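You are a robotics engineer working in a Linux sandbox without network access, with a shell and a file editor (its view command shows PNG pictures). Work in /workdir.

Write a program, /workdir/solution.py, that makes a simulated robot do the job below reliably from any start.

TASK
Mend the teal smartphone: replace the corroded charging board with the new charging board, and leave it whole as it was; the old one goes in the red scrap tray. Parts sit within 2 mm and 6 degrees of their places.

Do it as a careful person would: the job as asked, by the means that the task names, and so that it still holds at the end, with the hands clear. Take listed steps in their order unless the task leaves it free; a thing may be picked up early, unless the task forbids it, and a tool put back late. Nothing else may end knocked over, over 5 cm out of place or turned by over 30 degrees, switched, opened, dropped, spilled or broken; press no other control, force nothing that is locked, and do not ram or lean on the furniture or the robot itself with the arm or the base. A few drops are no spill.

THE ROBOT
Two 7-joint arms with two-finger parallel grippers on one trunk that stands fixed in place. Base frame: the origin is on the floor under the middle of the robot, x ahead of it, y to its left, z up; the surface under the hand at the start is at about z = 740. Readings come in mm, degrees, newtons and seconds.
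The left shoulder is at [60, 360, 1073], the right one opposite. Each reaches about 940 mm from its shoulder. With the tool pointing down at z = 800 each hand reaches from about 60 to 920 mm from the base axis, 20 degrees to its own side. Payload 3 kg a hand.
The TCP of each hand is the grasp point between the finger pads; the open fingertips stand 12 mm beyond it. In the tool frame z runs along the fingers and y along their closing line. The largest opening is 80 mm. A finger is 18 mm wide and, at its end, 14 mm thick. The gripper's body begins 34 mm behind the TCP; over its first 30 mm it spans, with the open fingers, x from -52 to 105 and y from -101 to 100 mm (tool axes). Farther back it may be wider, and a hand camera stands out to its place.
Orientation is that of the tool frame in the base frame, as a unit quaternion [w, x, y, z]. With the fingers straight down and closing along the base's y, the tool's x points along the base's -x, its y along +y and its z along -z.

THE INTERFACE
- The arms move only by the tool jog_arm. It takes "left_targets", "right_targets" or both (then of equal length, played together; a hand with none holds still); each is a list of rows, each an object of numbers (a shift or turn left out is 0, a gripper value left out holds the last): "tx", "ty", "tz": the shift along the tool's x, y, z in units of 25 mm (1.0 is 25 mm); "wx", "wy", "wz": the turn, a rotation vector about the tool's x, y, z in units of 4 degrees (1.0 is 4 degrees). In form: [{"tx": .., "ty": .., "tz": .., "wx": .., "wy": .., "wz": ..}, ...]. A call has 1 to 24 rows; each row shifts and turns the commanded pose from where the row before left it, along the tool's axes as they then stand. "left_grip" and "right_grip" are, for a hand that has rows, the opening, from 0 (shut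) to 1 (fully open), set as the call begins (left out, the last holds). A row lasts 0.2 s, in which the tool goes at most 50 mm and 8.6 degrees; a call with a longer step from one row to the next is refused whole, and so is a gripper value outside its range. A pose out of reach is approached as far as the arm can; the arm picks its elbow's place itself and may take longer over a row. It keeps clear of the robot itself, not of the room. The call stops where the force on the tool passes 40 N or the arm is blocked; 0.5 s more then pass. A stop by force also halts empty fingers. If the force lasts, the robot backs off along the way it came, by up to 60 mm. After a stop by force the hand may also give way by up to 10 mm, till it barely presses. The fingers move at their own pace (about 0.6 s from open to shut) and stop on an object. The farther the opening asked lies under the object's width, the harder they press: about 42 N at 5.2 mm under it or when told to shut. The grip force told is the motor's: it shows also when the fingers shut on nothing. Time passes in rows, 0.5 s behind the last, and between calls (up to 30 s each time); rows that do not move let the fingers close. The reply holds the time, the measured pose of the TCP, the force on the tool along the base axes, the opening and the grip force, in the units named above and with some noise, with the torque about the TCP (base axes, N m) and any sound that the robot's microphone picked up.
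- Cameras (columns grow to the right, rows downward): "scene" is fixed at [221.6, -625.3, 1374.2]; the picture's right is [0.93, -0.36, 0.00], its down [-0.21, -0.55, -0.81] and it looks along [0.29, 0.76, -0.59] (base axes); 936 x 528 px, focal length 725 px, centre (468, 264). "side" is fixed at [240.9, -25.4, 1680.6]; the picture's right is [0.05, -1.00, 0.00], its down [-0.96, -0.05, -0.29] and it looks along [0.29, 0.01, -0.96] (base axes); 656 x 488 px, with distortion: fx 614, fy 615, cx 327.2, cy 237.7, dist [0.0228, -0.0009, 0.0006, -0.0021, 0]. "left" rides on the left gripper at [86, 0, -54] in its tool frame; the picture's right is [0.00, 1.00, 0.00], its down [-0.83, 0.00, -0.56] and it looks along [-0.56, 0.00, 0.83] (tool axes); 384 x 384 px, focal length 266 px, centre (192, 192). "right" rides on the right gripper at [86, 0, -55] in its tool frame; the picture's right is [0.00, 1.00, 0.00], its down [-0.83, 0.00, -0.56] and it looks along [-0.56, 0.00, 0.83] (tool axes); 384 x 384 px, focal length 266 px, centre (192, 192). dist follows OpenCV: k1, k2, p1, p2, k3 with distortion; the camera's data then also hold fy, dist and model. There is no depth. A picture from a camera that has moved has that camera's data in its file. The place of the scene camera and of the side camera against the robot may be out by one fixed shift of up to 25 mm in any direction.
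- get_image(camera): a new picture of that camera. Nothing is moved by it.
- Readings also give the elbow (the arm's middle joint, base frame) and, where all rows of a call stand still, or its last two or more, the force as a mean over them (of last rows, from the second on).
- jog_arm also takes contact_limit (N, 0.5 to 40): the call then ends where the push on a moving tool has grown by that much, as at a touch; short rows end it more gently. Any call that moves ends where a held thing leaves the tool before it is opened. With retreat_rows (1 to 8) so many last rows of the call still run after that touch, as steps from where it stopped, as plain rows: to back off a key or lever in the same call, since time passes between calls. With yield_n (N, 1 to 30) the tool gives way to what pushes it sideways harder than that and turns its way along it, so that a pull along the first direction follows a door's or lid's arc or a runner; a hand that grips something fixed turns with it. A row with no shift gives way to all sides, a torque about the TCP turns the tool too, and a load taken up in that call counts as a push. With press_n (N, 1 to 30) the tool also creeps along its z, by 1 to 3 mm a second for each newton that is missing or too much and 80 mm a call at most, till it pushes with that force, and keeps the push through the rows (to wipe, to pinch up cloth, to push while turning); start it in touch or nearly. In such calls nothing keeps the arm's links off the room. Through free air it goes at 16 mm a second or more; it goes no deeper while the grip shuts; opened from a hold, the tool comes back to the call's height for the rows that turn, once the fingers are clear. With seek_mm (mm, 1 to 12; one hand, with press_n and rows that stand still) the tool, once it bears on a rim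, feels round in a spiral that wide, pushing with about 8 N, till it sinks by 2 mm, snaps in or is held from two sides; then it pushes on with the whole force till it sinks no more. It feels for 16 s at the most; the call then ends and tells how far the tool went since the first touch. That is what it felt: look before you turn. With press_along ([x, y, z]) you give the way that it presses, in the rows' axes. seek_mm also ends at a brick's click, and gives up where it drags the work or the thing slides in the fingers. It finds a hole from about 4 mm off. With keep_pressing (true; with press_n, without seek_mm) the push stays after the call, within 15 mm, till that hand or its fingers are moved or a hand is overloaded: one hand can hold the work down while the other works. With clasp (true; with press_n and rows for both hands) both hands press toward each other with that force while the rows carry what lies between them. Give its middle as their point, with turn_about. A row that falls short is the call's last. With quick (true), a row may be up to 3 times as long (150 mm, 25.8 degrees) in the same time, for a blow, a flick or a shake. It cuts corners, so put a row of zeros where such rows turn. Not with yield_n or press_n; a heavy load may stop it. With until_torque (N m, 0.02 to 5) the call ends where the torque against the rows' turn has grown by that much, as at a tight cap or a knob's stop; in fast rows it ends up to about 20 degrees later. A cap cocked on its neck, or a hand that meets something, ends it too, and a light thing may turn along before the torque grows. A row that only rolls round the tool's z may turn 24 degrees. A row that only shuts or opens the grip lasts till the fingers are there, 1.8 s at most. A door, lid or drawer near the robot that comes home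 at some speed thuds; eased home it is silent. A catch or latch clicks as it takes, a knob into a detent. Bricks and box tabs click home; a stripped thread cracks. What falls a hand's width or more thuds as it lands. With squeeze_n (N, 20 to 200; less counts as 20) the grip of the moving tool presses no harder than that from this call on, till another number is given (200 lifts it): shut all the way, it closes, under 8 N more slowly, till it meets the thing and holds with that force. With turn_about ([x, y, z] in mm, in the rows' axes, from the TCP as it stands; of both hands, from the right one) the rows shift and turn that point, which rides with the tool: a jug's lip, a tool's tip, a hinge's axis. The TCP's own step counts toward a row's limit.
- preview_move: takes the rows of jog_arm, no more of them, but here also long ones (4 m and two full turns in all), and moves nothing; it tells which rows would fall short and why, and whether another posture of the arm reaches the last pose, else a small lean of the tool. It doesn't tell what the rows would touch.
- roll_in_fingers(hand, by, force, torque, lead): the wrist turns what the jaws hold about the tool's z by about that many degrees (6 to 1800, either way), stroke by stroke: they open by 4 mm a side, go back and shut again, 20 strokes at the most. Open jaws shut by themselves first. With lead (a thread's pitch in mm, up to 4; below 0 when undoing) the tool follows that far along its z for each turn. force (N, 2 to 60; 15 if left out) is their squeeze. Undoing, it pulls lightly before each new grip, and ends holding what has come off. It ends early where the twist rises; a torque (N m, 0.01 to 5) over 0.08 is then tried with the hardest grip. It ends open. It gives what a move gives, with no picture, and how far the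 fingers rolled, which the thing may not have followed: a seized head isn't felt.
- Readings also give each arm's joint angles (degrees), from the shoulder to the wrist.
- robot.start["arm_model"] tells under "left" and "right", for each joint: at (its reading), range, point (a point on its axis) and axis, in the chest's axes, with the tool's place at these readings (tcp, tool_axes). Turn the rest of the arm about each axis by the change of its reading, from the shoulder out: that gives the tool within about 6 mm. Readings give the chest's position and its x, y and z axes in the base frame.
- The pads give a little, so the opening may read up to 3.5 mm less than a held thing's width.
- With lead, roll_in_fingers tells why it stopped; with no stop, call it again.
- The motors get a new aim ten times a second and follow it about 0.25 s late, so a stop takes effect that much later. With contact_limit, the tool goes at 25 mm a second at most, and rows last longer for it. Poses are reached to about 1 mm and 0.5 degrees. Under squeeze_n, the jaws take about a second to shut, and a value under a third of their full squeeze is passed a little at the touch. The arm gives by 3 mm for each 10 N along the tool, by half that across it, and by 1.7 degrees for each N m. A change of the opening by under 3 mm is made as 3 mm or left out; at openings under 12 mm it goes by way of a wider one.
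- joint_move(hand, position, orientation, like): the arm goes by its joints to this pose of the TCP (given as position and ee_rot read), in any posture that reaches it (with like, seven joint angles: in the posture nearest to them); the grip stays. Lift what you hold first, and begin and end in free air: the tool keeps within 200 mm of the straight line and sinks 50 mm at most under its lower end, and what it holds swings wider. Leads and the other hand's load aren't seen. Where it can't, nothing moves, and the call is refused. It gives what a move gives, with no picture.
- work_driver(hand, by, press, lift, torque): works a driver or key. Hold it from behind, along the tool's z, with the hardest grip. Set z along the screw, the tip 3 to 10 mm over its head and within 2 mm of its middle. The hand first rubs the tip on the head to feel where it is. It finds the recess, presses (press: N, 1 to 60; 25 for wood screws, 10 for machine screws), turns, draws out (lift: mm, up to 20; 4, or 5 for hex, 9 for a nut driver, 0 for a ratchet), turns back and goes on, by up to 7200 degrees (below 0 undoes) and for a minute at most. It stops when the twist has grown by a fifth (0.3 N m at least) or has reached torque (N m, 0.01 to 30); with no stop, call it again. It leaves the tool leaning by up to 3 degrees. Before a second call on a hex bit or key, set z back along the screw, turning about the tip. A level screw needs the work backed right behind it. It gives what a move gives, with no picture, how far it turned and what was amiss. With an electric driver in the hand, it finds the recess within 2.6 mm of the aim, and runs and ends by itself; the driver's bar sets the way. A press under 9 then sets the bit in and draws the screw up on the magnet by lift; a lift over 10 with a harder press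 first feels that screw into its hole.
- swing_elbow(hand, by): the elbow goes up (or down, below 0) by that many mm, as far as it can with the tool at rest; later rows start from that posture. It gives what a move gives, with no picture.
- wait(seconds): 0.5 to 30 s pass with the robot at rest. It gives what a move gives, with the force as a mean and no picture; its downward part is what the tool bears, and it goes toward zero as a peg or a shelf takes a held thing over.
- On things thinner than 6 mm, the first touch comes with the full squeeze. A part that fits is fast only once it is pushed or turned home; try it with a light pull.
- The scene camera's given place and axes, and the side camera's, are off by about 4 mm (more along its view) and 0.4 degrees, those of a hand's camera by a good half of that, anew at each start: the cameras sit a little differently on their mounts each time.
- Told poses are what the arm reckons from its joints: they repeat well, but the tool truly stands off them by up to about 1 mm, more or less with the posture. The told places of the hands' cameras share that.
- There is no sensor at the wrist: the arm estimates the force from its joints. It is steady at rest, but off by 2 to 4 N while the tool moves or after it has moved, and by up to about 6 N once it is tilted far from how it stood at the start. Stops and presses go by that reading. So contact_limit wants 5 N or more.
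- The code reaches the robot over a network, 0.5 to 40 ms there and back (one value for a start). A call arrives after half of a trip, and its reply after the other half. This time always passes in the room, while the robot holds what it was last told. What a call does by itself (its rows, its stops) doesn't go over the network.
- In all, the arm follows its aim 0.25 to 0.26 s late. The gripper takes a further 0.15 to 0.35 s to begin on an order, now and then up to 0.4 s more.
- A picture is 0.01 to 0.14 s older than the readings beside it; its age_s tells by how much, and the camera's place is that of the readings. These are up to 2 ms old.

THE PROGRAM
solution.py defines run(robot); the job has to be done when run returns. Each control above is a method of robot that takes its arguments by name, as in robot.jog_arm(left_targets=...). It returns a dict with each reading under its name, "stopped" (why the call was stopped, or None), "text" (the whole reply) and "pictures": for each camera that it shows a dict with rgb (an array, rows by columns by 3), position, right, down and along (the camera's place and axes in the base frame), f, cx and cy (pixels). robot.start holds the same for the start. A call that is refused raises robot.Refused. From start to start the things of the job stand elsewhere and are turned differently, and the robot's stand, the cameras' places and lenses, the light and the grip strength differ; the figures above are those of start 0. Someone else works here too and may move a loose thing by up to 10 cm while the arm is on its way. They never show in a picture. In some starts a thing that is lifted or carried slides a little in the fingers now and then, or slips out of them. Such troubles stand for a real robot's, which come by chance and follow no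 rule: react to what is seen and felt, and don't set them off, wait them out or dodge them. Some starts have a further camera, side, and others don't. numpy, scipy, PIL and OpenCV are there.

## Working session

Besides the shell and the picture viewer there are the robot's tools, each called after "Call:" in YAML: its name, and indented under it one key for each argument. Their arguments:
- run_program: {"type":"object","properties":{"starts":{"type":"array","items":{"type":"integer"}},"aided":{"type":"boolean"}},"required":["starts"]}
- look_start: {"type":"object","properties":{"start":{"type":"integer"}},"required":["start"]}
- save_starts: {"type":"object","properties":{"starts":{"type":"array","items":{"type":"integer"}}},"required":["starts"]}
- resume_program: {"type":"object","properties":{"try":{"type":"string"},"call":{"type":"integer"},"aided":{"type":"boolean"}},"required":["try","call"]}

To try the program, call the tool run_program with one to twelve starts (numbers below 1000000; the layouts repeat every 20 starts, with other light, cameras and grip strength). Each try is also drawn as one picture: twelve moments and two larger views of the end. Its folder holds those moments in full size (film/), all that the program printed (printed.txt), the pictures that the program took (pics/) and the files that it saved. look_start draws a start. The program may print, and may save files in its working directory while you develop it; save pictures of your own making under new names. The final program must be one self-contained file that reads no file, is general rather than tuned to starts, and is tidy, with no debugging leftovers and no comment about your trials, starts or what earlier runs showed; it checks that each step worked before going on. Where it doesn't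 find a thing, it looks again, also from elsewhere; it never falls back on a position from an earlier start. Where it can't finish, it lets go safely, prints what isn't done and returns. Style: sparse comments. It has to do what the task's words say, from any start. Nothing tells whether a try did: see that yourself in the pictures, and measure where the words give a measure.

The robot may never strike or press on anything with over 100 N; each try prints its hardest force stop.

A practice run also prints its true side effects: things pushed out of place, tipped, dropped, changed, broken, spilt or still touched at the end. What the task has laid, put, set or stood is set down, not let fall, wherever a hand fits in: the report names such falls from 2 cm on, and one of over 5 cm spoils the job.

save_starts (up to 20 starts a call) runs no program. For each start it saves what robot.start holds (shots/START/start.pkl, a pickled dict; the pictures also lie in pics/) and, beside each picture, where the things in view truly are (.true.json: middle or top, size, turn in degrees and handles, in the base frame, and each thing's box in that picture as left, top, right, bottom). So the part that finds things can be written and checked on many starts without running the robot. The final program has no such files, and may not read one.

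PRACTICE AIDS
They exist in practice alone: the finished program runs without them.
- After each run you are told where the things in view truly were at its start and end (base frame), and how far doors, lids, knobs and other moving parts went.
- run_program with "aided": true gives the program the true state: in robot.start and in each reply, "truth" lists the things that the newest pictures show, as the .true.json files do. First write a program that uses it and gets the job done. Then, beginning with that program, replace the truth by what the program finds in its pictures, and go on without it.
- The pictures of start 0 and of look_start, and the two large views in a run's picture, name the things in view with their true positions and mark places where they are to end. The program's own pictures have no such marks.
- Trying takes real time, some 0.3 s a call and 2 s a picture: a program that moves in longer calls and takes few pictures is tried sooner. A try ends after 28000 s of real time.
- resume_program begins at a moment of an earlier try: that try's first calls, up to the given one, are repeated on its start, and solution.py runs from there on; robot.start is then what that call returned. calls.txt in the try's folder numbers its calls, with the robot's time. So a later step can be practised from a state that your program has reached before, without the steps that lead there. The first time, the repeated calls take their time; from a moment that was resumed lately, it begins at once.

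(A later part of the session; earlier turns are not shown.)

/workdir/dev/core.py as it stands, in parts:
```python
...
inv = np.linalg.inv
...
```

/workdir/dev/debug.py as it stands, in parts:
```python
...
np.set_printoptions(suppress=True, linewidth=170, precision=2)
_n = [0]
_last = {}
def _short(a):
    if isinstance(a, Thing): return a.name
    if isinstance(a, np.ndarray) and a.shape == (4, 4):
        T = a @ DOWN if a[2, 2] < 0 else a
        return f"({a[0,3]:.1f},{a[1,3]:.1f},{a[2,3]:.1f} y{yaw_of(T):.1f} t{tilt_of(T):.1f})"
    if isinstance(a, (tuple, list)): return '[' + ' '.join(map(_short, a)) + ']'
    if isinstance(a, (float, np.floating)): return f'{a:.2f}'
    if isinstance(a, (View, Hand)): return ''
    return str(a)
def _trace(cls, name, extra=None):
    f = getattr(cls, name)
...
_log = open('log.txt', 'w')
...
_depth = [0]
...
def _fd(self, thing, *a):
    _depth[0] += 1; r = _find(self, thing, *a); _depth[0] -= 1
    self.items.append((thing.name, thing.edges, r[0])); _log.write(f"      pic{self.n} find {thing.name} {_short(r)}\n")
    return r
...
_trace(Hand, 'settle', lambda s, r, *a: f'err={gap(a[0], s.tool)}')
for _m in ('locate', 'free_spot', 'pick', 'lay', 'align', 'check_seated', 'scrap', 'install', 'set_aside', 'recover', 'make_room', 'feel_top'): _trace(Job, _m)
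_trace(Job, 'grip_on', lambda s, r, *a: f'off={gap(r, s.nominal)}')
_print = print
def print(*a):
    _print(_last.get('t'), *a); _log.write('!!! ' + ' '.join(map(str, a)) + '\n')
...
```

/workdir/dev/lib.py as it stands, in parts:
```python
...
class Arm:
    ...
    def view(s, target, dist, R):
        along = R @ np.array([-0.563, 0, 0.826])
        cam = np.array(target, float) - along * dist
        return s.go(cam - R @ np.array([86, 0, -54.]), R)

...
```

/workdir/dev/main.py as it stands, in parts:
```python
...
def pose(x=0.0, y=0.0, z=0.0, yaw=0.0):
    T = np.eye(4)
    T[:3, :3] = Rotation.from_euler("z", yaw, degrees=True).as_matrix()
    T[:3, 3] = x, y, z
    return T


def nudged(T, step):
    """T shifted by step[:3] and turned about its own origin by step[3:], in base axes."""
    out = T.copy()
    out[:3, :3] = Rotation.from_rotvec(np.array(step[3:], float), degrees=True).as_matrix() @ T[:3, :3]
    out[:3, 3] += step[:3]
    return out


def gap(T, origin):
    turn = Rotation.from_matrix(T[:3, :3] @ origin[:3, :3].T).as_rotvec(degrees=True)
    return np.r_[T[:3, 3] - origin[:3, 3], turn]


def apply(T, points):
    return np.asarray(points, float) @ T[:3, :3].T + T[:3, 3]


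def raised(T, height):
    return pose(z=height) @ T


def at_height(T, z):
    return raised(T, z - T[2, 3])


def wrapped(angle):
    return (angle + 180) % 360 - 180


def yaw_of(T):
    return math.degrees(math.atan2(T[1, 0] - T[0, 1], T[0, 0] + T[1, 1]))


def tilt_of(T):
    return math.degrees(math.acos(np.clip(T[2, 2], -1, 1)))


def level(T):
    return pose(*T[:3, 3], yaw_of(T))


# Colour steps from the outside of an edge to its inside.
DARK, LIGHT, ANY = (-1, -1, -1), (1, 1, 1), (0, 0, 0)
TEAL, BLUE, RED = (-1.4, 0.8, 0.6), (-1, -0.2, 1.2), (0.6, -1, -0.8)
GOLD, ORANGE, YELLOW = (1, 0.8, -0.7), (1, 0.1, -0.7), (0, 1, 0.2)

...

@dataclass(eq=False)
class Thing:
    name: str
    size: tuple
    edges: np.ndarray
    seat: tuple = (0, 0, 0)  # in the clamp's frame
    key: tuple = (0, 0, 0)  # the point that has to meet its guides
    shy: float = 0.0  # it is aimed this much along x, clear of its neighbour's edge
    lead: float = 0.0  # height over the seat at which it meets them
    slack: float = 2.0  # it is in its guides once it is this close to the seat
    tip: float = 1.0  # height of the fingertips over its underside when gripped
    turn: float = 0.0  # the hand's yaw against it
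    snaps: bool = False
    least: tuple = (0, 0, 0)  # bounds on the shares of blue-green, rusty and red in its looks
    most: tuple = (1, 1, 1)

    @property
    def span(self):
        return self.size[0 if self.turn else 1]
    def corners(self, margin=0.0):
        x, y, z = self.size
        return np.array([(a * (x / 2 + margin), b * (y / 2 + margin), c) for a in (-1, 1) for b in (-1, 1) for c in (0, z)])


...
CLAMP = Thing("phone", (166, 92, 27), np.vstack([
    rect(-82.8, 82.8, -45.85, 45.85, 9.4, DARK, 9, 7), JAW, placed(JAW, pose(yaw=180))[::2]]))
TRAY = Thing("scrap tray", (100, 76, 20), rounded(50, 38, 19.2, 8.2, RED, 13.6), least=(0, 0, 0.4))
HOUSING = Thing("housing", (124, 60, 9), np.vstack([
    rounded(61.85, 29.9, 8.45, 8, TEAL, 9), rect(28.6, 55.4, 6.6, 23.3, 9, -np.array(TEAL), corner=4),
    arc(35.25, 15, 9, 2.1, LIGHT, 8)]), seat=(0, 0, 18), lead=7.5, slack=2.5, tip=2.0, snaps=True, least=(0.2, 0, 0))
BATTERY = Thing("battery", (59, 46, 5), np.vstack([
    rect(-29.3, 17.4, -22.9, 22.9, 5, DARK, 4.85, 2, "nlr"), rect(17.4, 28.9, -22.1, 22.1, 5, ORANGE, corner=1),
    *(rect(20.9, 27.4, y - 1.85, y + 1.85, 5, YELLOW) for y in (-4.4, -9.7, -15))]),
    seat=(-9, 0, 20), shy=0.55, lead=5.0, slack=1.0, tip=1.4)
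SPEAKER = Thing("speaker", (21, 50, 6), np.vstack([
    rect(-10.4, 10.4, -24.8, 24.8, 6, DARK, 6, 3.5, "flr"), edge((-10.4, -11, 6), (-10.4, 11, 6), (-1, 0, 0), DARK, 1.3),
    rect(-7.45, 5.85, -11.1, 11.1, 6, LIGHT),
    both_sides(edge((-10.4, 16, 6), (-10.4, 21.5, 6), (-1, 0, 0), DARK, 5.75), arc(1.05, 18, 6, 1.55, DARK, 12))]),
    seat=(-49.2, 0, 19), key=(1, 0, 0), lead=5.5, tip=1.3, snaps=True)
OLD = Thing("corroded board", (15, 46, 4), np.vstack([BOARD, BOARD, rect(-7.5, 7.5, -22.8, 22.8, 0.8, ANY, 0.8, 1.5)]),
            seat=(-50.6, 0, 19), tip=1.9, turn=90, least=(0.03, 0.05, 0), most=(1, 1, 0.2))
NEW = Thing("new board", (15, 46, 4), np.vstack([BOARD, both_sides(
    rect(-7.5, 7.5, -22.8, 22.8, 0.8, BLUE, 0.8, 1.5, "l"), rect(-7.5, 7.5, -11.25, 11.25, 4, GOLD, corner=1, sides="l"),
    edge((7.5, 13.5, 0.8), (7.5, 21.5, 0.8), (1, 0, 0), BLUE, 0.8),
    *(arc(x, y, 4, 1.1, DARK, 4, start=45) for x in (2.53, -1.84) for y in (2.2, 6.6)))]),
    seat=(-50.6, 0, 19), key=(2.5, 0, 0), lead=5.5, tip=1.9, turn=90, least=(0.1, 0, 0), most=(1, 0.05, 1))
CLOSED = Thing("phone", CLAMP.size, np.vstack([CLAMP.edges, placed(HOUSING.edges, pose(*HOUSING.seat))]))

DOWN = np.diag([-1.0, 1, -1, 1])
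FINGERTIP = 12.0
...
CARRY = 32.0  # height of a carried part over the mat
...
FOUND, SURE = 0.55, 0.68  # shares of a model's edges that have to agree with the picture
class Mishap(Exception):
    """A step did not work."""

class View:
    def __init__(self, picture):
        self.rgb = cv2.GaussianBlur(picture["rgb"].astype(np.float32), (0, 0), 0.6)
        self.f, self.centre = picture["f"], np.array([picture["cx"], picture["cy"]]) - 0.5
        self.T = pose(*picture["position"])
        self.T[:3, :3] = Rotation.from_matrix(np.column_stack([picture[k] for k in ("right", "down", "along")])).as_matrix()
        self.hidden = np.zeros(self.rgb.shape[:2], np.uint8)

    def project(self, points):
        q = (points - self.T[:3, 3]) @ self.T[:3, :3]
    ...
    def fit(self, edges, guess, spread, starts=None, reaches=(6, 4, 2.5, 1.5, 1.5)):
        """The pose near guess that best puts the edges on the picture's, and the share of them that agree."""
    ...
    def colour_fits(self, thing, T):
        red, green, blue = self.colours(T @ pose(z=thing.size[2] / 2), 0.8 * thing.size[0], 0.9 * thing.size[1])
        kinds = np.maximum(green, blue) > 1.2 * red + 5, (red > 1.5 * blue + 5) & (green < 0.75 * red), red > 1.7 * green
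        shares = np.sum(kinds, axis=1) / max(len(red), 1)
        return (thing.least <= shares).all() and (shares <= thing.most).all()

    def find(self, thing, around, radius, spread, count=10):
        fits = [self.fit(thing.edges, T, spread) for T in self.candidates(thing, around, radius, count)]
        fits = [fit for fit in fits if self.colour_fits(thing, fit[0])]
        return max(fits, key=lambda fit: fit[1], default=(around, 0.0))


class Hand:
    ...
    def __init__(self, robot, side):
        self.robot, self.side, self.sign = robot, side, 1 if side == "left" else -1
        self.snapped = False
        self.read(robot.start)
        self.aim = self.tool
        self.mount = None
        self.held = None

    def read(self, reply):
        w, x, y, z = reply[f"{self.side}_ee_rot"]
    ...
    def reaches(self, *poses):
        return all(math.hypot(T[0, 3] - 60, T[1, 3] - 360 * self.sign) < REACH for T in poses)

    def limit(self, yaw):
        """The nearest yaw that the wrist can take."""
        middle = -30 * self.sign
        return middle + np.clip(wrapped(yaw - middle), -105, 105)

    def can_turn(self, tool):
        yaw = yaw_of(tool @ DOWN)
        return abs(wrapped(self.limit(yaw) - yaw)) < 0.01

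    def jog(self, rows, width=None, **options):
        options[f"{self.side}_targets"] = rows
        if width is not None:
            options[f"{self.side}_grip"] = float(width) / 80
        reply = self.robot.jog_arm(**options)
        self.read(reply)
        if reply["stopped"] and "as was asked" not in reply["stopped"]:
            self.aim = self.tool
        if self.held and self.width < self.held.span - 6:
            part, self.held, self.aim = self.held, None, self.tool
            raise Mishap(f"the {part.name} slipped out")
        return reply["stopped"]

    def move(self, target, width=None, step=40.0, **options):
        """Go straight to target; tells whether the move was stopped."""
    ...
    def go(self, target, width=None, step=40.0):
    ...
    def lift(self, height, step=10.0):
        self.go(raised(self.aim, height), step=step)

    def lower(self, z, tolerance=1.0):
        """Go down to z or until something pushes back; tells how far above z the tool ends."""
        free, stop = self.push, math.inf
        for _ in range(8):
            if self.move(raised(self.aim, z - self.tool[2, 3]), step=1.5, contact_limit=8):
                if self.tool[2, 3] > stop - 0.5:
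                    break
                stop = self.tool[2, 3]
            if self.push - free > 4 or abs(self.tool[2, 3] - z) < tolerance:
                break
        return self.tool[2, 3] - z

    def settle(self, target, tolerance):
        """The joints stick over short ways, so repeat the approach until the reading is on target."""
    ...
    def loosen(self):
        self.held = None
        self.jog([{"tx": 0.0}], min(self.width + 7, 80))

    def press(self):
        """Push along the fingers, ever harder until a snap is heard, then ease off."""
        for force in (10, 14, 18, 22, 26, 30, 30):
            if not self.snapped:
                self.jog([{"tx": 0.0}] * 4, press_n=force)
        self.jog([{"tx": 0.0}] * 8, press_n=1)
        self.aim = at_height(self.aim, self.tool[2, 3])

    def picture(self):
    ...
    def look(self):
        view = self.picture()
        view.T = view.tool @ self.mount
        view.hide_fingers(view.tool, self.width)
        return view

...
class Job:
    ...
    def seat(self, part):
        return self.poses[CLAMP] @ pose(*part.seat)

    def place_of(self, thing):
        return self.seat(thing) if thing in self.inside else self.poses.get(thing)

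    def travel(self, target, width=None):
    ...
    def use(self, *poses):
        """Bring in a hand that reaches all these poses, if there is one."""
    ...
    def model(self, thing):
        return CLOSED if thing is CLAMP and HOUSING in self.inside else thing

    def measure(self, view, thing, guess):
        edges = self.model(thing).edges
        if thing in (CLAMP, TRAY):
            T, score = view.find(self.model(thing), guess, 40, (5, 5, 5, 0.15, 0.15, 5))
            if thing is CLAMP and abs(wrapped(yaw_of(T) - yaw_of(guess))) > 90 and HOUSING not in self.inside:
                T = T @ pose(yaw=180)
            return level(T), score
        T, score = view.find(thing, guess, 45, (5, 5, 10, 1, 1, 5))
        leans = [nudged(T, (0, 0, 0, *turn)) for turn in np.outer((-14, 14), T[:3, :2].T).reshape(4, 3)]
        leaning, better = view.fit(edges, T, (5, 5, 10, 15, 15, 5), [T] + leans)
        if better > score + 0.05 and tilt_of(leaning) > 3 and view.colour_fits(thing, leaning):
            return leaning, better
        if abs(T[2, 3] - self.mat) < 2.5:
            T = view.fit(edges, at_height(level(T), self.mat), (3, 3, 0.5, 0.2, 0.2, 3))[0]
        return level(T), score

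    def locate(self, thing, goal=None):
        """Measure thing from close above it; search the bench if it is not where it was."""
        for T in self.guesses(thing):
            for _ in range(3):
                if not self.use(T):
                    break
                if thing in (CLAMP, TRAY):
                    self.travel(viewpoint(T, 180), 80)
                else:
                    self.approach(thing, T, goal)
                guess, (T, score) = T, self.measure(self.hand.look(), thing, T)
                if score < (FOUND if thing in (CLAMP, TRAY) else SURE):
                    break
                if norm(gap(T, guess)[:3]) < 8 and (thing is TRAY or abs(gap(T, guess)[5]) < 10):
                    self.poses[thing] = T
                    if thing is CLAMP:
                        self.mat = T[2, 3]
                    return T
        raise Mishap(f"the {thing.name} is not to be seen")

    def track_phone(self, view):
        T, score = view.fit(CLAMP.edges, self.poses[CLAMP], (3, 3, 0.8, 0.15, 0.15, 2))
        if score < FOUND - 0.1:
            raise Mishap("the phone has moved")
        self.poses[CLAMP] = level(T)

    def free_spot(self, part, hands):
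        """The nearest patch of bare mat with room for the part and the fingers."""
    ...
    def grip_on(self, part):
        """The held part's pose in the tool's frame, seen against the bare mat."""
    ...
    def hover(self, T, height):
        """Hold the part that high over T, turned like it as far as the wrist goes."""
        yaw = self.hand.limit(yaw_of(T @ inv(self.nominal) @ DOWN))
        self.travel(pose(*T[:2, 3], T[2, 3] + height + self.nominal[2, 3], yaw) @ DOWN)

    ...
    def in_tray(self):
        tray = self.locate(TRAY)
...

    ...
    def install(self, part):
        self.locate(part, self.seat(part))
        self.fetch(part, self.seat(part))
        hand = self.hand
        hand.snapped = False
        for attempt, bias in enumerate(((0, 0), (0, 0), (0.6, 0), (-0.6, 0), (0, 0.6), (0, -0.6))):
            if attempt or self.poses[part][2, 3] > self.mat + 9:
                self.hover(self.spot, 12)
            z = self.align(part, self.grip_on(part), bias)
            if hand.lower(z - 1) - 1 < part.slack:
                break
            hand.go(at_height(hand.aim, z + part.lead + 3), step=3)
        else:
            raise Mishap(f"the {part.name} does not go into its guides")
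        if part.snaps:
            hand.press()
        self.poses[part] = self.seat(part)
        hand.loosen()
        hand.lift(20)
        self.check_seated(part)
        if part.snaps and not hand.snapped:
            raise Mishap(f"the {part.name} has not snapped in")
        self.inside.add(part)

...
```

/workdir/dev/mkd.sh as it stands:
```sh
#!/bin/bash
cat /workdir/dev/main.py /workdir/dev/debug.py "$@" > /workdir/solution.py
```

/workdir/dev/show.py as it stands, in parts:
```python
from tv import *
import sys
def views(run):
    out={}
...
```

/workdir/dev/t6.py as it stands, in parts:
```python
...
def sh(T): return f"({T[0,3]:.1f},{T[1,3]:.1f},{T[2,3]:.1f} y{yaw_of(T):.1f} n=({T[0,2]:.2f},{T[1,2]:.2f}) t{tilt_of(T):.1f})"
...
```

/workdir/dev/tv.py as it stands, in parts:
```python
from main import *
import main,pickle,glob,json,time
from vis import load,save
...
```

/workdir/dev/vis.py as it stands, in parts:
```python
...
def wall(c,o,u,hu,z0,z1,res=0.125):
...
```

```bash
cd /workdir; sed -n '/^class Job/,$p' dev/main.py | grep -n "def \|nominal" | head -70; sed -n '/def set_aside/,/def fitting/p' dev/main.py
```

```text
2:    def __init__(self, robot):
10:        self.nominal = None  # that part's intended pose in the tool's frame
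12:    def seat(self, part):
15:    def place_of(self, thing):
18:    def travel(self, target, width=None):
28:    def park(self, hand):
33:    def use(self, *poses):
43:    def find_phone(self):
63:    def overviews(self, near):
72:    def guesses(self, thing):
82:    def model(self, thing):
85:    def measure(self, view, thing, guess):
101:    def locate(self, thing, goal=None):
121:    def track_phone(self, view):
127:    def free_spot(self, part, hands):
153:    def grasp(self, part, T, goal):
159:    def approach(self, part, T, goal):
163:    def make_room(self, part, T):
184:    def feel_top(self, part, tool):
196:    def pick(self, part, goal):
208:        self.poses[part], self.nominal = T, inv(tool) @ T
226:    def grip_on(self, part):
229:        starts = [view.tool @ nudged(self.nominal, (x, 0, z, 0, pitch, 0))
231:        T, score = view.fit(part.edges, view.tool @ self.nominal, (4, 4, 3, 8, 8, 2), starts)
233:        off = gap(grip, self.nominal)
240:    def hover(self, T, height):
242:        yaw = self.hand.limit(yaw_of(T @ inv(self.nominal) @ DOWN))
243:        self.travel(pose(*T[:2, 3], T[2, 3] + height + self.nominal[2, 3], yaw) @ DOWN)
245:    def lay(self, part, T):
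248:        hand.lower(T[2, 3] + self.nominal[2, 3], 0.6)
249:        self.poses[part] = at_height(level(hand.tool @ self.nominal), T[2, 3])
253:    def fetch(self, part, goal):
267:    def set_aside(self, part):
274:    def in_tray(self):
280:    def scrap(self):
288:        floor = pose(*tray[:2, 3], self.mat + 4, yaw_of(hand.aim @ self.nominal))
291:        view.hide(apply(view.tool @ self.nominal, OLD.corners(1)))
299:    def fitting(self, part, grip):
307:    def align(self, part, grip, bias):
323:    def check_seated(self, part):
333:    def install(self, part):
357:    def recover(self):
365:    def persist(self, step, *args):
378:    def withdraw(self):
386:    def steps(self):
398:def run(robot):
    def set_aside(self, part):
        if part in self.inside or self.locate(part)[2, 3] > self.mat + 1.5:
            self.fetch(part, self.seat(part))
            self.lay(part, self.spot)
            if self.locate(part)[2, 3] > self.mat + 1.5:
                raise Mishap(f"the {part.name} does not lie on the mat")

    def in_tray(self):
        tray = self.locate(TRAY)
        red, green, blue = self.hand.look().colours(raised(tray, 6), 84, 60)
        foreign = (np.abs(green - blue) > 0.3 * np.maximum(green, blue) + 5) & (green + blue > 0.7 * red) | (green > red)
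        return foreign.sum() > 0.02 * 24 ** 2

    def scrap(self):
        if self.in_tray() and OLD not in self.inside:
            return
        if OLD not in self.inside:
            self.locate(OLD)
        tray = self.poses[TRAY]
        self.fetch(OLD, at_height(pose(*tray[:3, 3], yaw_of(self.place_of(OLD))), self.mat))
        hand = self.hand
        floor = pose(*tray[:2, 3], self.mat + 4, yaw_of(hand.aim @ self.nominal))
        self.hover(floor, CARRY - 3)
        view = hand.look()
        view.hide(apply(view.tool @ self.nominal, OLD.corners(1)))
        T, score = view.fit(TRAY.edges, tray, (5, 5, 1, 0.2, 0.2, 3))
        if score < FOUND - 0.15 or not view.colour_fits(TRAY, T):
            raise Mishap("the tray has moved")
        self.lay(OLD, floor)
        if not self.in_tray():
            raise Mishap("the corroded board is not in the tray")

    def fitting(self, part, grip):
```

```bash
cd /workdir; cp dev/main.py dev/main_022.py; python3 - <<'EOF'
p='dev/main.py'; s=open(p).read()
def rep(a,b,n=1):
    global s
    assert s.count(a)==n,(s.count(a),a)
    s=s.replace(a,b)
def between(a,b,new):
    global s
    i=s.index(a); j=s.index(b,i)
    s=s[:i]+new+s[j:]

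rep("shy=0.55, lead=5.0, slack=1.0, tip=1.4)","shy=0.55, lead=5.0, slack=1.0, tip=1.4, least=(0, 0.04, 0))")
rep("""class View:
""",'''@dataclass
class Grasp:
    tool: np.ndarray
    span: float
    opening: float
    plain: bool  # the part can be fitted with it
    blocker: Thing = None

    def points(self):
        """The undersides of the fingers, over their stroke, and of the gripper's body."""
        stroke = np.arange(self.span / 2, self.opening / 2 + 16.1, 2.5)
        fingers = itertools.product((-9, 0, 9), np.r_[stroke, -stroke], [FINGERTIP])
        body = itertools.product(np.linspace(-52, 105, 9), np.linspace(-101, 101, 11), [-30])
        return apply(self.tool, [*fingers, *body])


class View:
''')
rep("""        self.held = None

    def read""","""        self.held, self.hold = None, 0.0

    def read""")
rep("self.width < self.held.span - 6","self.width < self.hold - 5")
rep('''    def lower(self, z, tolerance=1.0):
        """Go down to z or until something pushes back; tells how far above z the tool ends."""''','''    def lower(self, z, tolerance=1.0, way=(0, 0, 1)):
        """Go down to z or until something pushes back; tells how far above z the tool ends."""''')
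rep("if self.move(raised(self.aim, z - self.tool[2, 3]), step=1.5, contact_limit=8):",
    "if self.move(pose(*np.multiply(way, (z - self.tool[2, 3]) / way[2])) @ self.aim, step=1.5, contact_limit=8):")
rep("""        self.jog([{"tx": 0.0}] * 8, press_n=1)
        self.aim = at_height(self.aim, self.tool[2, 3])
""","""        self.ease()

    def ease(self):
        self.jog([{"tx": 0.0}] * 8, press_n=1)
        self.aim = at_height(self.aim, self.tool[2, 3])
""")
rep("""        self.nominal = None  # that part's intended pose in the tool's frame
""","""        self.nominal = None  # that part's intended pose in the tool's frame
        self.margin = 1.5  # kept between the fingers and other things
""")
between("    def measure(","    def locate(",'''    def measure(self, view, thing, guess):
        if thing in (CLAMP, TRAY):
            T, score = view.find(self.model(thing), guess, 40, (5, 5, 5, 0.15, 0.15, 5))
            if thing is CLAMP and abs(wrapped(yaw_of(T) - yaw_of(guess))) > 90 and HOUSING not in self.inside:
                T = T @ pose(yaw=180)
            return level(T), score > FOUND
        free = (5, 5, 10, 15, 15, 5)
        T, score = view.find(thing, level(guess), 45, (5, 5, 10, 1, 1, 5))
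        fits = [view.fit(thing.edges, T, free, [T, *leans(T, 14)])]
        if fits[0][1] < 0.85:
            fits += [view.find(thing, plane, 45, free, 2) for plane in leans(level(guess), 15, 30, 45)]
        for leaning, better in sorted(fits, key=lambda fit: -fit[1]):
            above = apply(leaning, thing.corners())[:, 2].min() - self.mat
            if better > max(score + 0.05, SURE) and tilt_of(leaning) > 4 and -3 < above < 30 and view.colour_fits(thing, leaning):
                return leaning, True
        if abs(T[2, 3] - self.mat) < 2.5:
            T = view.fit(thing.edges, at_height(level(T), self.mat), (3, 3, 0.5, 0.2, 0.2, 3))[0]
        return level(T), score > SURE

''')
rep("""                guess, (T, score) = T, self.measure(self.hand.look(), thing, T)
                if score < (FOUND if thing in (CLAMP, TRAY) else SURE):
                    break
""","""                guess, (T, found) = T, self.measure(self.hand.look(), thing, T)
                if not found:
                    break
""")
rep("""def level(T):
    return pose(*T[:3, 3], yaw_of(T))
""","""def level(T):
    return pose(*T[:3, 3], yaw_of(T))


def leans(T, *tilts):
    ways = np.radians(np.arange(0, 360, 45))
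    return [nudged(T, (0, 0, 0, tilt * math.cos(way), tilt * math.sin(way), 0)) for tilt in tilts for way in ways]
""")
between("    def grasp(","    def grip_on(",'''    def grasps(self, part, T, goal):
        """Ways to grip the part at T, the better ones first."""
        hand, options = self.hand, []
        choices = [(0, -0.2, 0.2, -0.38, 0.38), (0, 0.2, 0.4), (0, 90)] if part not in BOARDS else [(0,)] * 3
        for along, up, cross, flip, upright, play in itertools.product(*choices, (0, 180), (0, 0.5, 1), (12, 7)):
            turn = part.turn + cross
            length, span = part.size[1::-1] if turn % 180 else part.size[:2]
            grip = pose(yaw=turn + flip) @ pose(along * length, 0, part.tip + up * part.size[2]) @ DOWN
            tips = T @ grip
            pitch, roll = np.degrees(np.arctan(tips[2, :2] / tips[2, 2]))
            if span > 65 or upright and abs(pitch) < 4:
                continue
            tool = nudged(tips, (0, 0, 0, *(upright * pitch * tips[:3, 1]))) @ pose(z=-FINGERTIP)
            cost = 6 * abs(along) + 3 * up + cross / 40 + (12 - play) / 5 + (abs(roll) + abs(upright * pitch)) / 10
            cost += 100 * (not hand.can_turn(tool)) + 0.5 * (goal is not None and not hand.can_turn(goal @ grip))
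            options.append((cost, Grasp(tool, span, span + play, not (along or cross or upright))))
        return [grasp for cost, grasp in sorted(options, key=lambda option: option[0]) if cost < 100]

    def obstacles(self, part):
        """The things around the part, as boxes with a pose and a size."""
        phone, tray = self.poses[CLAMP], self.poses[TRAY]
        for size in ((166, 92, 9.4), (148, 40, 17), (124, 60, 19)):
            yield CLAMP, phone, size
        for side in (-1, 1):
            yield TRAY, tray @ pose(48.5 * side), (3, 76, 20)
            yield TRAY, tray @ pose(0, 36.5 * side), (100, 3, 20)
        for other in (HOUSING, BATTERY, SPEAKER, *BOARDS):
            if other is not part:
                yield other, self.place_of(other), other.size

    def plan_grasp(self, part, T, goal):
        """The best grasp that keeps clear of everything, or else the one that comes nearest to it."""
        floor, tried = min(self.mat, apply(T, part.corners())[:, 2].min()), []
        for grasp in self.grasps(part, T, goal):
            points = grasp.points()
            depth, blocker = floor - points[:, 2].min(), part
            for thing, P, size in self.obstacles(part):
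                q = apply(inv(P), points)
                over = (np.abs(q[:, :2]) < np.divide(size[:2], 2) + self.margin).all(1)
                if over.any() and size[2] - q[over, 2].min() > depth:
                    depth, blocker = size[2] - q[over, 2].min(), thing
            if depth < -0.5:
                return grasp
            grasp.blocker = blocker if depth > 0.3 else None
            tried.append((depth, grasp))
        return min(tried, key=lambda trial: trial[0])[1]

    def approach(self, part, T, goal):
        tool = self.grasps(part, level(T), goal)[0].tool
        top = apply(T, part.corners())[:, 2].max()
        self.travel(at_height(tool, max(top + 26, self.mat + 50)), part.span + 12)

    def draw_tray(self, T):
        """Draw the tray a little away from T, by its far wall."""
        tray = self.locate(TRAY)
        away = -(inv(tray) @ T)[:2, 3]
        away /= norm(away)
        hand, tool = self.hand, pose(*tray[:2, 3], self.mat + 11 + FINGERTIP) @ DOWN
        fingers = np.abs(tray[:2, :2].T) @ (9, 14)
        way = (((47, 35) - fingers) / np.maximum(np.abs(away), 0.01)).min() + 14
        self.travel(raised(tool, 20), 0)
        if hand.lower(tool[2, 3]) > 3:
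            raise Mishap("the fingers do not get into the tray")
        hand.move(pose(*(way * tray[:2, :2] @ away)) @ hand.aim, step=4, contact_limit=12)
        hand.go(pose(*(-4 * tray[:2, :2] @ away)) @ hand.aim)
        self.locate(TRAY)

    def rub_away(self, part, T, blocker):
        """Slide the part away from the blocker with the shut fingers on its top."""
        if blocker is part:
            away = T[:2, 2] / norm(T[:2, 2])
        else:
            P = self.place_of(blocker)
            q = (inv(P) @ T)[:2, 3]
            axis = np.argmax(np.abs(q) - np.divide(blocker.size[:2], 2))
            away = P[:2, axis] * np.sign(q[axis])
        hand, top = self.hand, apply(T, part.corners())[:, 2].max()
        yaw = min((math.degrees(math.atan2(*way[::-1])) for way in (away, -away)), key=abs)
        tool = pose(*(T[:2, 3] + 3 * away), top + FINGERTIP + 6, hand.limit(yaw)) @ DOWN
        self.travel(tool, 0)
        hand.grip(0)
        if hand.lower(T[2, 3] + FINGERTIP + 1.5) > 1:
            hand.move(pose(*(30 * away)) @ hand.aim, step=3, press_n=7)
            hand.ease()
        hand.go(at_height(hand.aim, top + FINGERTIP + 10), step=6)

    def reach_for(self, part, goal):
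        """Measure the part, make room around it if need be, and give its pose and a grasp."""
        if part in self.inside:
            self.use(self.seat(part))
            self.approach(part, self.seat(part), goal)
            self.track_phone(self.hand.look())
            return self.seat(part), self.grasps(part, self.seat(part), goal)[0]
        for _ in range(4):
            T = self.locate(part, goal)
            grasp = self.plan_grasp(part, T, goal)
            if grasp.blocker is None:
                return T, grasp
            if grasp.blocker is TRAY:
                self.draw_tray(T)
            else:
                self.rub_away(part, T, grasp.blocker)
            self.use(T, goal)
        raise Mishap(f"there is no room for the fingers beside the {part.name}")

    def feel_top(self, part, tool):
        """How much higher than reckoned the part is, from a touch on its top."""
        hand = self.hand
        hand.go(raised(tool, 8), 0, step=10)
        hand.grip(0)
        error = hand.lower(tool[2, 3] + part.size[2] - part.tip - 3) - 3
        if abs(error) > 2.2:
            raise Mishap(f"the {part.name} is not under the fingertips")
        hand.lift(8)
        return error

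    def pick(self, part, goal):
        """Grip and lift the part; tells whether that grip serves to fit it."""
        T, grasp = self.reach_for(part, goal)
        hand, tool, board = self.hand, grasp.tool, part in BOARDS
        self.poses[part], self.nominal = T, inv(tool) @ T
        if tilt_of(T) or not grasp.plain:
            self.travel(tool @ pose(z=-25))
        # A board rolls in the pads if gripped a little too deep, and escapes if too shallow.
        if board and not tilt_of(T):
            tool = raised(tool, self.feel_top(part, tool))
        if abs(hand.width - grasp.opening) > 2:
            hand.grip(grasp.opening)
        hand.settle(tool @ pose(z=-8), 0.6)
        if hand.lower(tool[2, 3], 0.3 if board else 0.6, tool[:3, 2]) > (1 if board else 2.5):
            self.margin += 1.5
            raise Mishap(f"the fingers do not get down beside the {part.name}")
        # A hard grip can jolt a clipped part out and in again, and it then sits much tighter.
        hand.grip(0, 20 if board or part in self.inside else 200)
        if not -4 < hand.width - grasp.span < 1.5:
            raise Mishap(f"the fingers missed the {part.name}")
        hand.held, hand.hold, self.margin = part, hand.width, 1.5
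        self.inside.discard(part)
        hand.lift(12, step=2.5)
        if hand.push < -8:
            hand.lift(-12, step=1.5)
            hand.loosen()
            raise Mishap(f"the {part.name} does not come loose")
        if tilt_of(T):
            hand.lift(max(self.mat + CARRY - apply(hand.aim @ self.nominal, part.corners())[:, 2].min(), 0))
        return grasp.plain

''')
between("    def hover(","    def in_tray(",'''    def hover(self, T, height):
        """Hold the part that high over T, turned like it as far as the wrist goes."""
        yaw = yaw_of(T @ inv(self.nominal) @ DOWN)
        self.travel(T @ pose(z=height, yaw=self.hand.limit(yaw) - yaw) @ inv(self.nominal))

    def lay(self, part, T):
        hand = self.hand
        self.hover(T, 12)
        hand.lower((T @ inv(self.nominal))[2, 3], 0.6)
        self.poses[part] = at_height(level(hand.tool @ self.nominal), T[2, 3])
        hand.loosen()
        hand.lift(20)

    def on_mat(self, T):
        return T[2, 3] < self.mat + 1.5

    def fetch(self, part, goal):
        """Take the part into a hand that can bring it to goal; failing that, toward the other hand."""
        start = self.place_of(part)
        able = [hand for hand in (self.hand, *self.hands) if hand.reaches(start, goal)]
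        grasp = self.plan_grasp(part, start, goal) if able and self.on_mat(start) else None
        if grasp and grasp.plain and not grasp.blocker:
            self.spot = at_height(level(start), self.mat)
        else:
            self.spot = self.free_spot(part, able[:1] or self.hands)
        self.use(start, goal)
        plain = self.pick(part, goal)
        if not self.hand.reaches(goal):
            raise Mishap(f"the {part.name} has to change hands")
        return plain

    def set_aside(self, part):
        if part in self.inside or not self.on_mat(self.locate(part)):
            self.fetch(part, self.seat(part))
            self.lay(part, self.spot)
            if not self.on_mat(self.locate(part)):
                raise Mishap(f"the {part.name} does not lie on the mat")

''')
rep("""        self.fetch(part, self.seat(part))
        hand = self.hand
        hand.snapped""","""        if not self.fetch(part, self.seat(part)):
            raise Mishap(f"the {part.name} needs a better grip")
        hand = self.hand
        hand.snapped""")
rep("if attempt or self.poses[part][2, 3] > self.mat + 9:","if attempt or tilt_of(self.poses[part]) or self.poses[part][2, 3] > self.mat + 9:")
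rep("""CLOSED = Thing(""","""BOARDS = OLD, NEW
CLOSED = Thing(""")
rep("""def tilt_of(T):
    return math.degrees(math.acos(np.clip(T[2, 2], -1, 1)))
""","""def leaning(T):
    return T[2, 2] < math.cos(math.radians(4))
""")
s=s.replace("for leaning, better in","for tilted, better in").replace("apply(leaning,","apply(tilted,").replace("tilt_of(leaning) > 4","leaning(tilted)").replace("view.colour_fits(thing, leaning)","view.colour_fits(thing, tilted)").replace("return leaning, True","return tilted, True").replace("tilt_of(","leaning(")
open(p,'w').write(s)

p='dev/debug.py'; s=open(p).read()
rep("_n = [0]\n","_n = [0]\ndef tilt_of(T): return math.degrees(math.acos(np.clip(T[2, 2], -1, 1)))\n")
rep("'make_room', ","'draw_tray', 'rub_away', 'plan_grasp', 'measure', ")
rep("    if isinstance(a, (View, Hand)): return ''\n","    if isinstance(a, (View, Hand)): return ''\n    if isinstance(a, Grasp): return f'{_short(a.tool)} span{a.span} open{a.opening} plain={a.plain} blocker={_short(a.blocker)}'\n")
rep("""    self.items.append((thing.name, thing.edges, r[0])); _log.write""","""    if len(a) < 4: self.items.append((thing.name, thing.edges, r[0])); _log.write""")
s+='''_measure = Job.measure
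def _ms(self, view, thing, guess):
    r = _measure(self, view, thing, guess); view.items.append((thing.name, self.model(thing).edges, r[0]))
    if leaning(r[0]): _depth[0] += 1; _log.write(f"      lean score {view.fit(thing.edges, r[0], (.1,) * 6)[1]:.2f}\\n"); _depth[0] -= 1
    return r
Job.measure = _ms
'''
open(p,'w').write(s)
EOF
sed -i 's/^import main,pickle/tilt_of=lambda T: math.degrees(math.acos(np.clip(T[2,2],-1,1)))\nimport main,pickle/' dev/tv.py
bash dev/mkd.sh; python3 -m pyflakes dev/main.py 2>&1 | head; cd dev; cat > t7.py <<'EOF'
from t6 import *
class R:
    start={f'{s}_{k}':v for s in ('left','right') for k,v in dict(ee_rot=[0,0,1,0],position=[500,0,1000],gripper_width=80,ft_force=[0,0,0]).items()}; start['text']=''
job=Job(R); job.mat=745.6; job.poses={CLAMP:pose(579.8,190.7,745.6),TRAY:pose(605.6,-55.5,745.5,-90),NEW:pose(530,55,753),HOUSING:pose(593,302,746)}; job.inside={SPEAKER,OLD}; job.bench=job.poses[CLAMP]
V=views('022_start57')
for n,g in ((20,pose(570,190,766)),(22,pose(499.7,215.7,750.1)),(26,pose(494.7,215,765))):
    t=time.time(); T,ok=job.measure(V[n],BATTERY,g); print(n,sh(T),ok,round(time.time()-t,1))
t=time.time(); g=job.plan_grasp(BATTERY,T,job.seat(BATTERY)); print(sh(g.tool@DOWN),g.span,g.opening,g.plain,g.blocker,time.time()-t)
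job.poses[BATTERY]=T
for T in (pose(590,190.7+94,746),pose(590,190.7+85,746),nudged(pose(590,190.7+60,753),(0,0,0,-14,0,0)),nudged(pose(590,190.7+48,757.5),(0,0,0,-22,0,0))):
    t=time.time(); g=job.plan_grasp(HOUSING,T,job.seat(HOUSING)); print(sh(g.tool@DOWN),g.span,g.opening,g.plain,g.blocker and g.blocker.name,time.time()-t)
EOF
python3 t7.py
```

```text
python3.13: No module named pyflakes
20 (562.1,186.9,769.0 y0.0 n=(0.00,0.00) t0.0) False 1.6
22 (500.0,214.3,760.1 y-5.4 n=(-0.46,0.04) t27.6) True 1.6
26 (499.7,214.8,759.3 y-5.5 n=(-0.46,0.04) t27.3) True 1.8
(493.6,215.4,771.2 y-5.5 n=(-0.46,0.04) t27.3) 46 58 True None 0.013872623443603516
(590.0,284.7,763.6 y0.0 n=(0.00,0.00) t0.0) 60 72 True phone 0.01654505729675293
(590.0,275.7,763.6 y0.0 n=(0.00,0.00) t0.0) 60 72 True phone 0.01825571060180664
(590.0,255.0,770.1 y0.0 n=(0.00,0.24) t14.0) 60 72 True None 0.011162281036376953
(590.0,245.3,773.8 y0.0 n=(0.00,0.37) t22.0) 60 67 True housing 0.02070307731628418
```

```bash
cd /workdir; cat > dev/inj.py <<'EOF'

# ---- dev-only: drop parts on the way ----
import random, os
_rng = random.Random(os.urandom(8))
_P = {'housing': 0.4, 'battery': 0.35, 'speaker': 0.35, 'corroded board': 0.5, 'new board': 0.4}
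_done = {}
_move = Hand.move
def _mv(self, target, width=None, step=40.0, **o):
    way = gap(target, self.aim)
    if self.held and norm(way[:2]) > 80 and not o:
        part = self.held
        key = (part.name, len(_last.get('sounds', [])), _last.get('phase'))
        if key not in _done:
            _done[key] = _rng.random() < _P[part.name]
            if _done[key]:
                f = _rng.uniform(0.15, 0.8)
                _move(self, nudged(self.aim, way * f), None, step)
                self.held = None
                _move(self, nudged(self.aim, way * 10 / norm(way[:2])), self.width + 10, 5)
                _print(f'INJECT {part.name} f={f:.2f}'); _log.write(f'INJECT {part.name} f={f:.2f} at {_short(self.tool)}\n')
                raise Mishap('slipped')
    return _move(self, target, width, step, **o)
Hand.move = _mv
_persist = Job.persist
def _ps(self, step, *a):
    _last['phase'] = (step.__name__, a); return _persist(self, step, *a)
Job.persist = _ps
EOF
bash dev/mkd.sh
```

```text
(no output)
```

Call:
run_program:
  starts: [44,57,47,59]

```text
start 44: the program ran to its end; ended at 264 s after 256 calls; force stops 0; side effects: none; picture: runs/028_start44/film.png
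truly, at the start (base frame, mm): new charging board middle [430.0, 55.0, 755.0], turned -90.0 degrees; teal housing middle [480.0, 190.0, 768.0], turned -90.0 degrees; mend scrap top [511.0, 4.0, 750.0], turned 8.0 degrees; red scrap tray middle [511.0, 4.0, 756.0], turned 8.0 degrees; smartphone leaflet middle [732.0, 75.0, 873.0], turned -92.0 degrees; clamped smartphone middle [480.0, 190.0, 758.0], turned -90.0 degrees; cream job board middle [450.0, 190.0, 759.0], turned -90.0 degrees
truly, at the end (base frame, mm): new charging board middle [430.0, 190.0, 767.0], turned -90.0 degrees; teal housing middle [480.0, 190.0, 768.0], turned -90.0 degrees; corroded charging board middle [511.0, 4.0, 752.0], turned -90.0 degrees; mend scrap top [511.0, 4.0, 750.0], turned 8.0 degrees; clamped smartphone middle [480.0, 190.0, 758.0], turned -90.0 degrees; cream job board middle [450.0, 190.0, 759.0], turned -90.0 degrees
257.1 The phone is mended.
sounds ['pop', 'pop', 'snap', 'snap']

start 57: the program ran to its end; ended at 483 s after 511 calls; force stops 0; side effects: none; picture: runs/028_start57/film.png
truly, at the start (base frame, mm): new charging board middle [530.0, 55.0, 755.0], turned -90.0 degrees; teal housing middle [580.0, 190.0, 768.0], turned -90.0 degrees; mend scrap top [605.0, -55.0, 750.0], turned -90.0 degrees; clamped smartphone middle [580.0, 190.0, 758.0], turned -90.0 degrees; cream job board middle [550.0, 190.0, 759.0], turned -90.0 degrees; red scrap tray middle [605.0, -55.0, 756.0], turned -90.0 degrees
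truly, at the end (base frame, mm): new charging board middle [530.0, 190.0, 767.0], turned -90.0 degrees; teal housing middle [580.0, 190.0, 768.0], turned -90.0 degrees; corroded charging board middle [604.0, -55.0, 752.0], turned -90.0 degrees; mend scrap top [605.0, -55.0, 750.0], turned -90.0 degrees; cream job board middle [550.0, 190.0, 759.0], turned -90.0 degrees; clamped smartphone middle [580.0, 190.0, 758.0], turned -90.0 degrees
292.3 the battery is not in its seat; trying again
475.7 The phone is mended.
sounds ['pop', 'pop', 'snap', 'snap']

start 47: the program ran to its end; ended at 280 s after 277 calls; force stops 0; side effects: none; picture: runs/028_start47/film.png
truly, at the start (base frame, mm): new charging board middle [530.0, 5.0, 755.0], turned -90.0 degrees; teal housing middle [580.0, 140.0, 768.0], turned -90.0 degrees; mend scrap top [615.0, 8.0, 750.0], turned 20.0 degrees; clamped smartphone middle [580.0, 140.0, 758.0], turned -90.0 degrees; cream job board middle [550.0, 140.0, 759.0], turned -90.0 degrees; smartphone leaflet middle [832.0, 219.0, 873.0], turned -92.0 degrees; red scrap tray middle [615.0, 8.0, 756.0], turned 20.0 degrees
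truly, at the end (base frame, mm): new charging board middle [529.0, 140.0, 767.0], turned -90.0 degrees; teal housing middle [580.0, 140.0, 768.0], turned -90.0 degrees; corroded charging board middle [616.0, 8.0, 752.0], turned -90.0 degrees; mend scrap top [615.0, 8.0, 750.0], turned 20.0 degrees
273.0 The phone is mended.
sounds ['pop', 'pop', 'snap', 'snap']

start 59: the program ran to its end; ended at 310 s after 318 calls; force stops 0; side effects: none; picture: runs/028_start59/film.png
truly, at the start (base frame, mm): new charging board middle [480.0, -45.0, 755.0], turned -90.0 degrees; teal housing middle [530.0, 90.0, 768.0], turned -90.0 degrees; mend scrap top [563.0, -84.0, 750.0], turned 111.0 degrees; red scrap tray middle [563.0, -84.0, 756.0], turned 111.0 degrees; clamped smartphone middle [530.0, 90.0, 758.0], turned -90.0 degrees; cream job board middle [500.0, 90.0, 759.0], turned -90.0 degrees; smartphone leaflet middle [807.0, 91.0, 873.0], turned -84.0 degrees
truly, at the end (base frame, mm): new charging board middle [479.0, 90.0, 767.0], turned -90.0 degrees; teal housing middle [530.0, 90.0, 768.0], turned -90.0 degrees; corroded charging board middle [563.0, -84.0, 752.0], turned -90.0 degrees; mend scrap top [563.0, -84.0, 750.0], turned 111.0 degrees
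302.3 The phone is mended.
sounds ['pop', 'pop', 'snap', 'snap']
```

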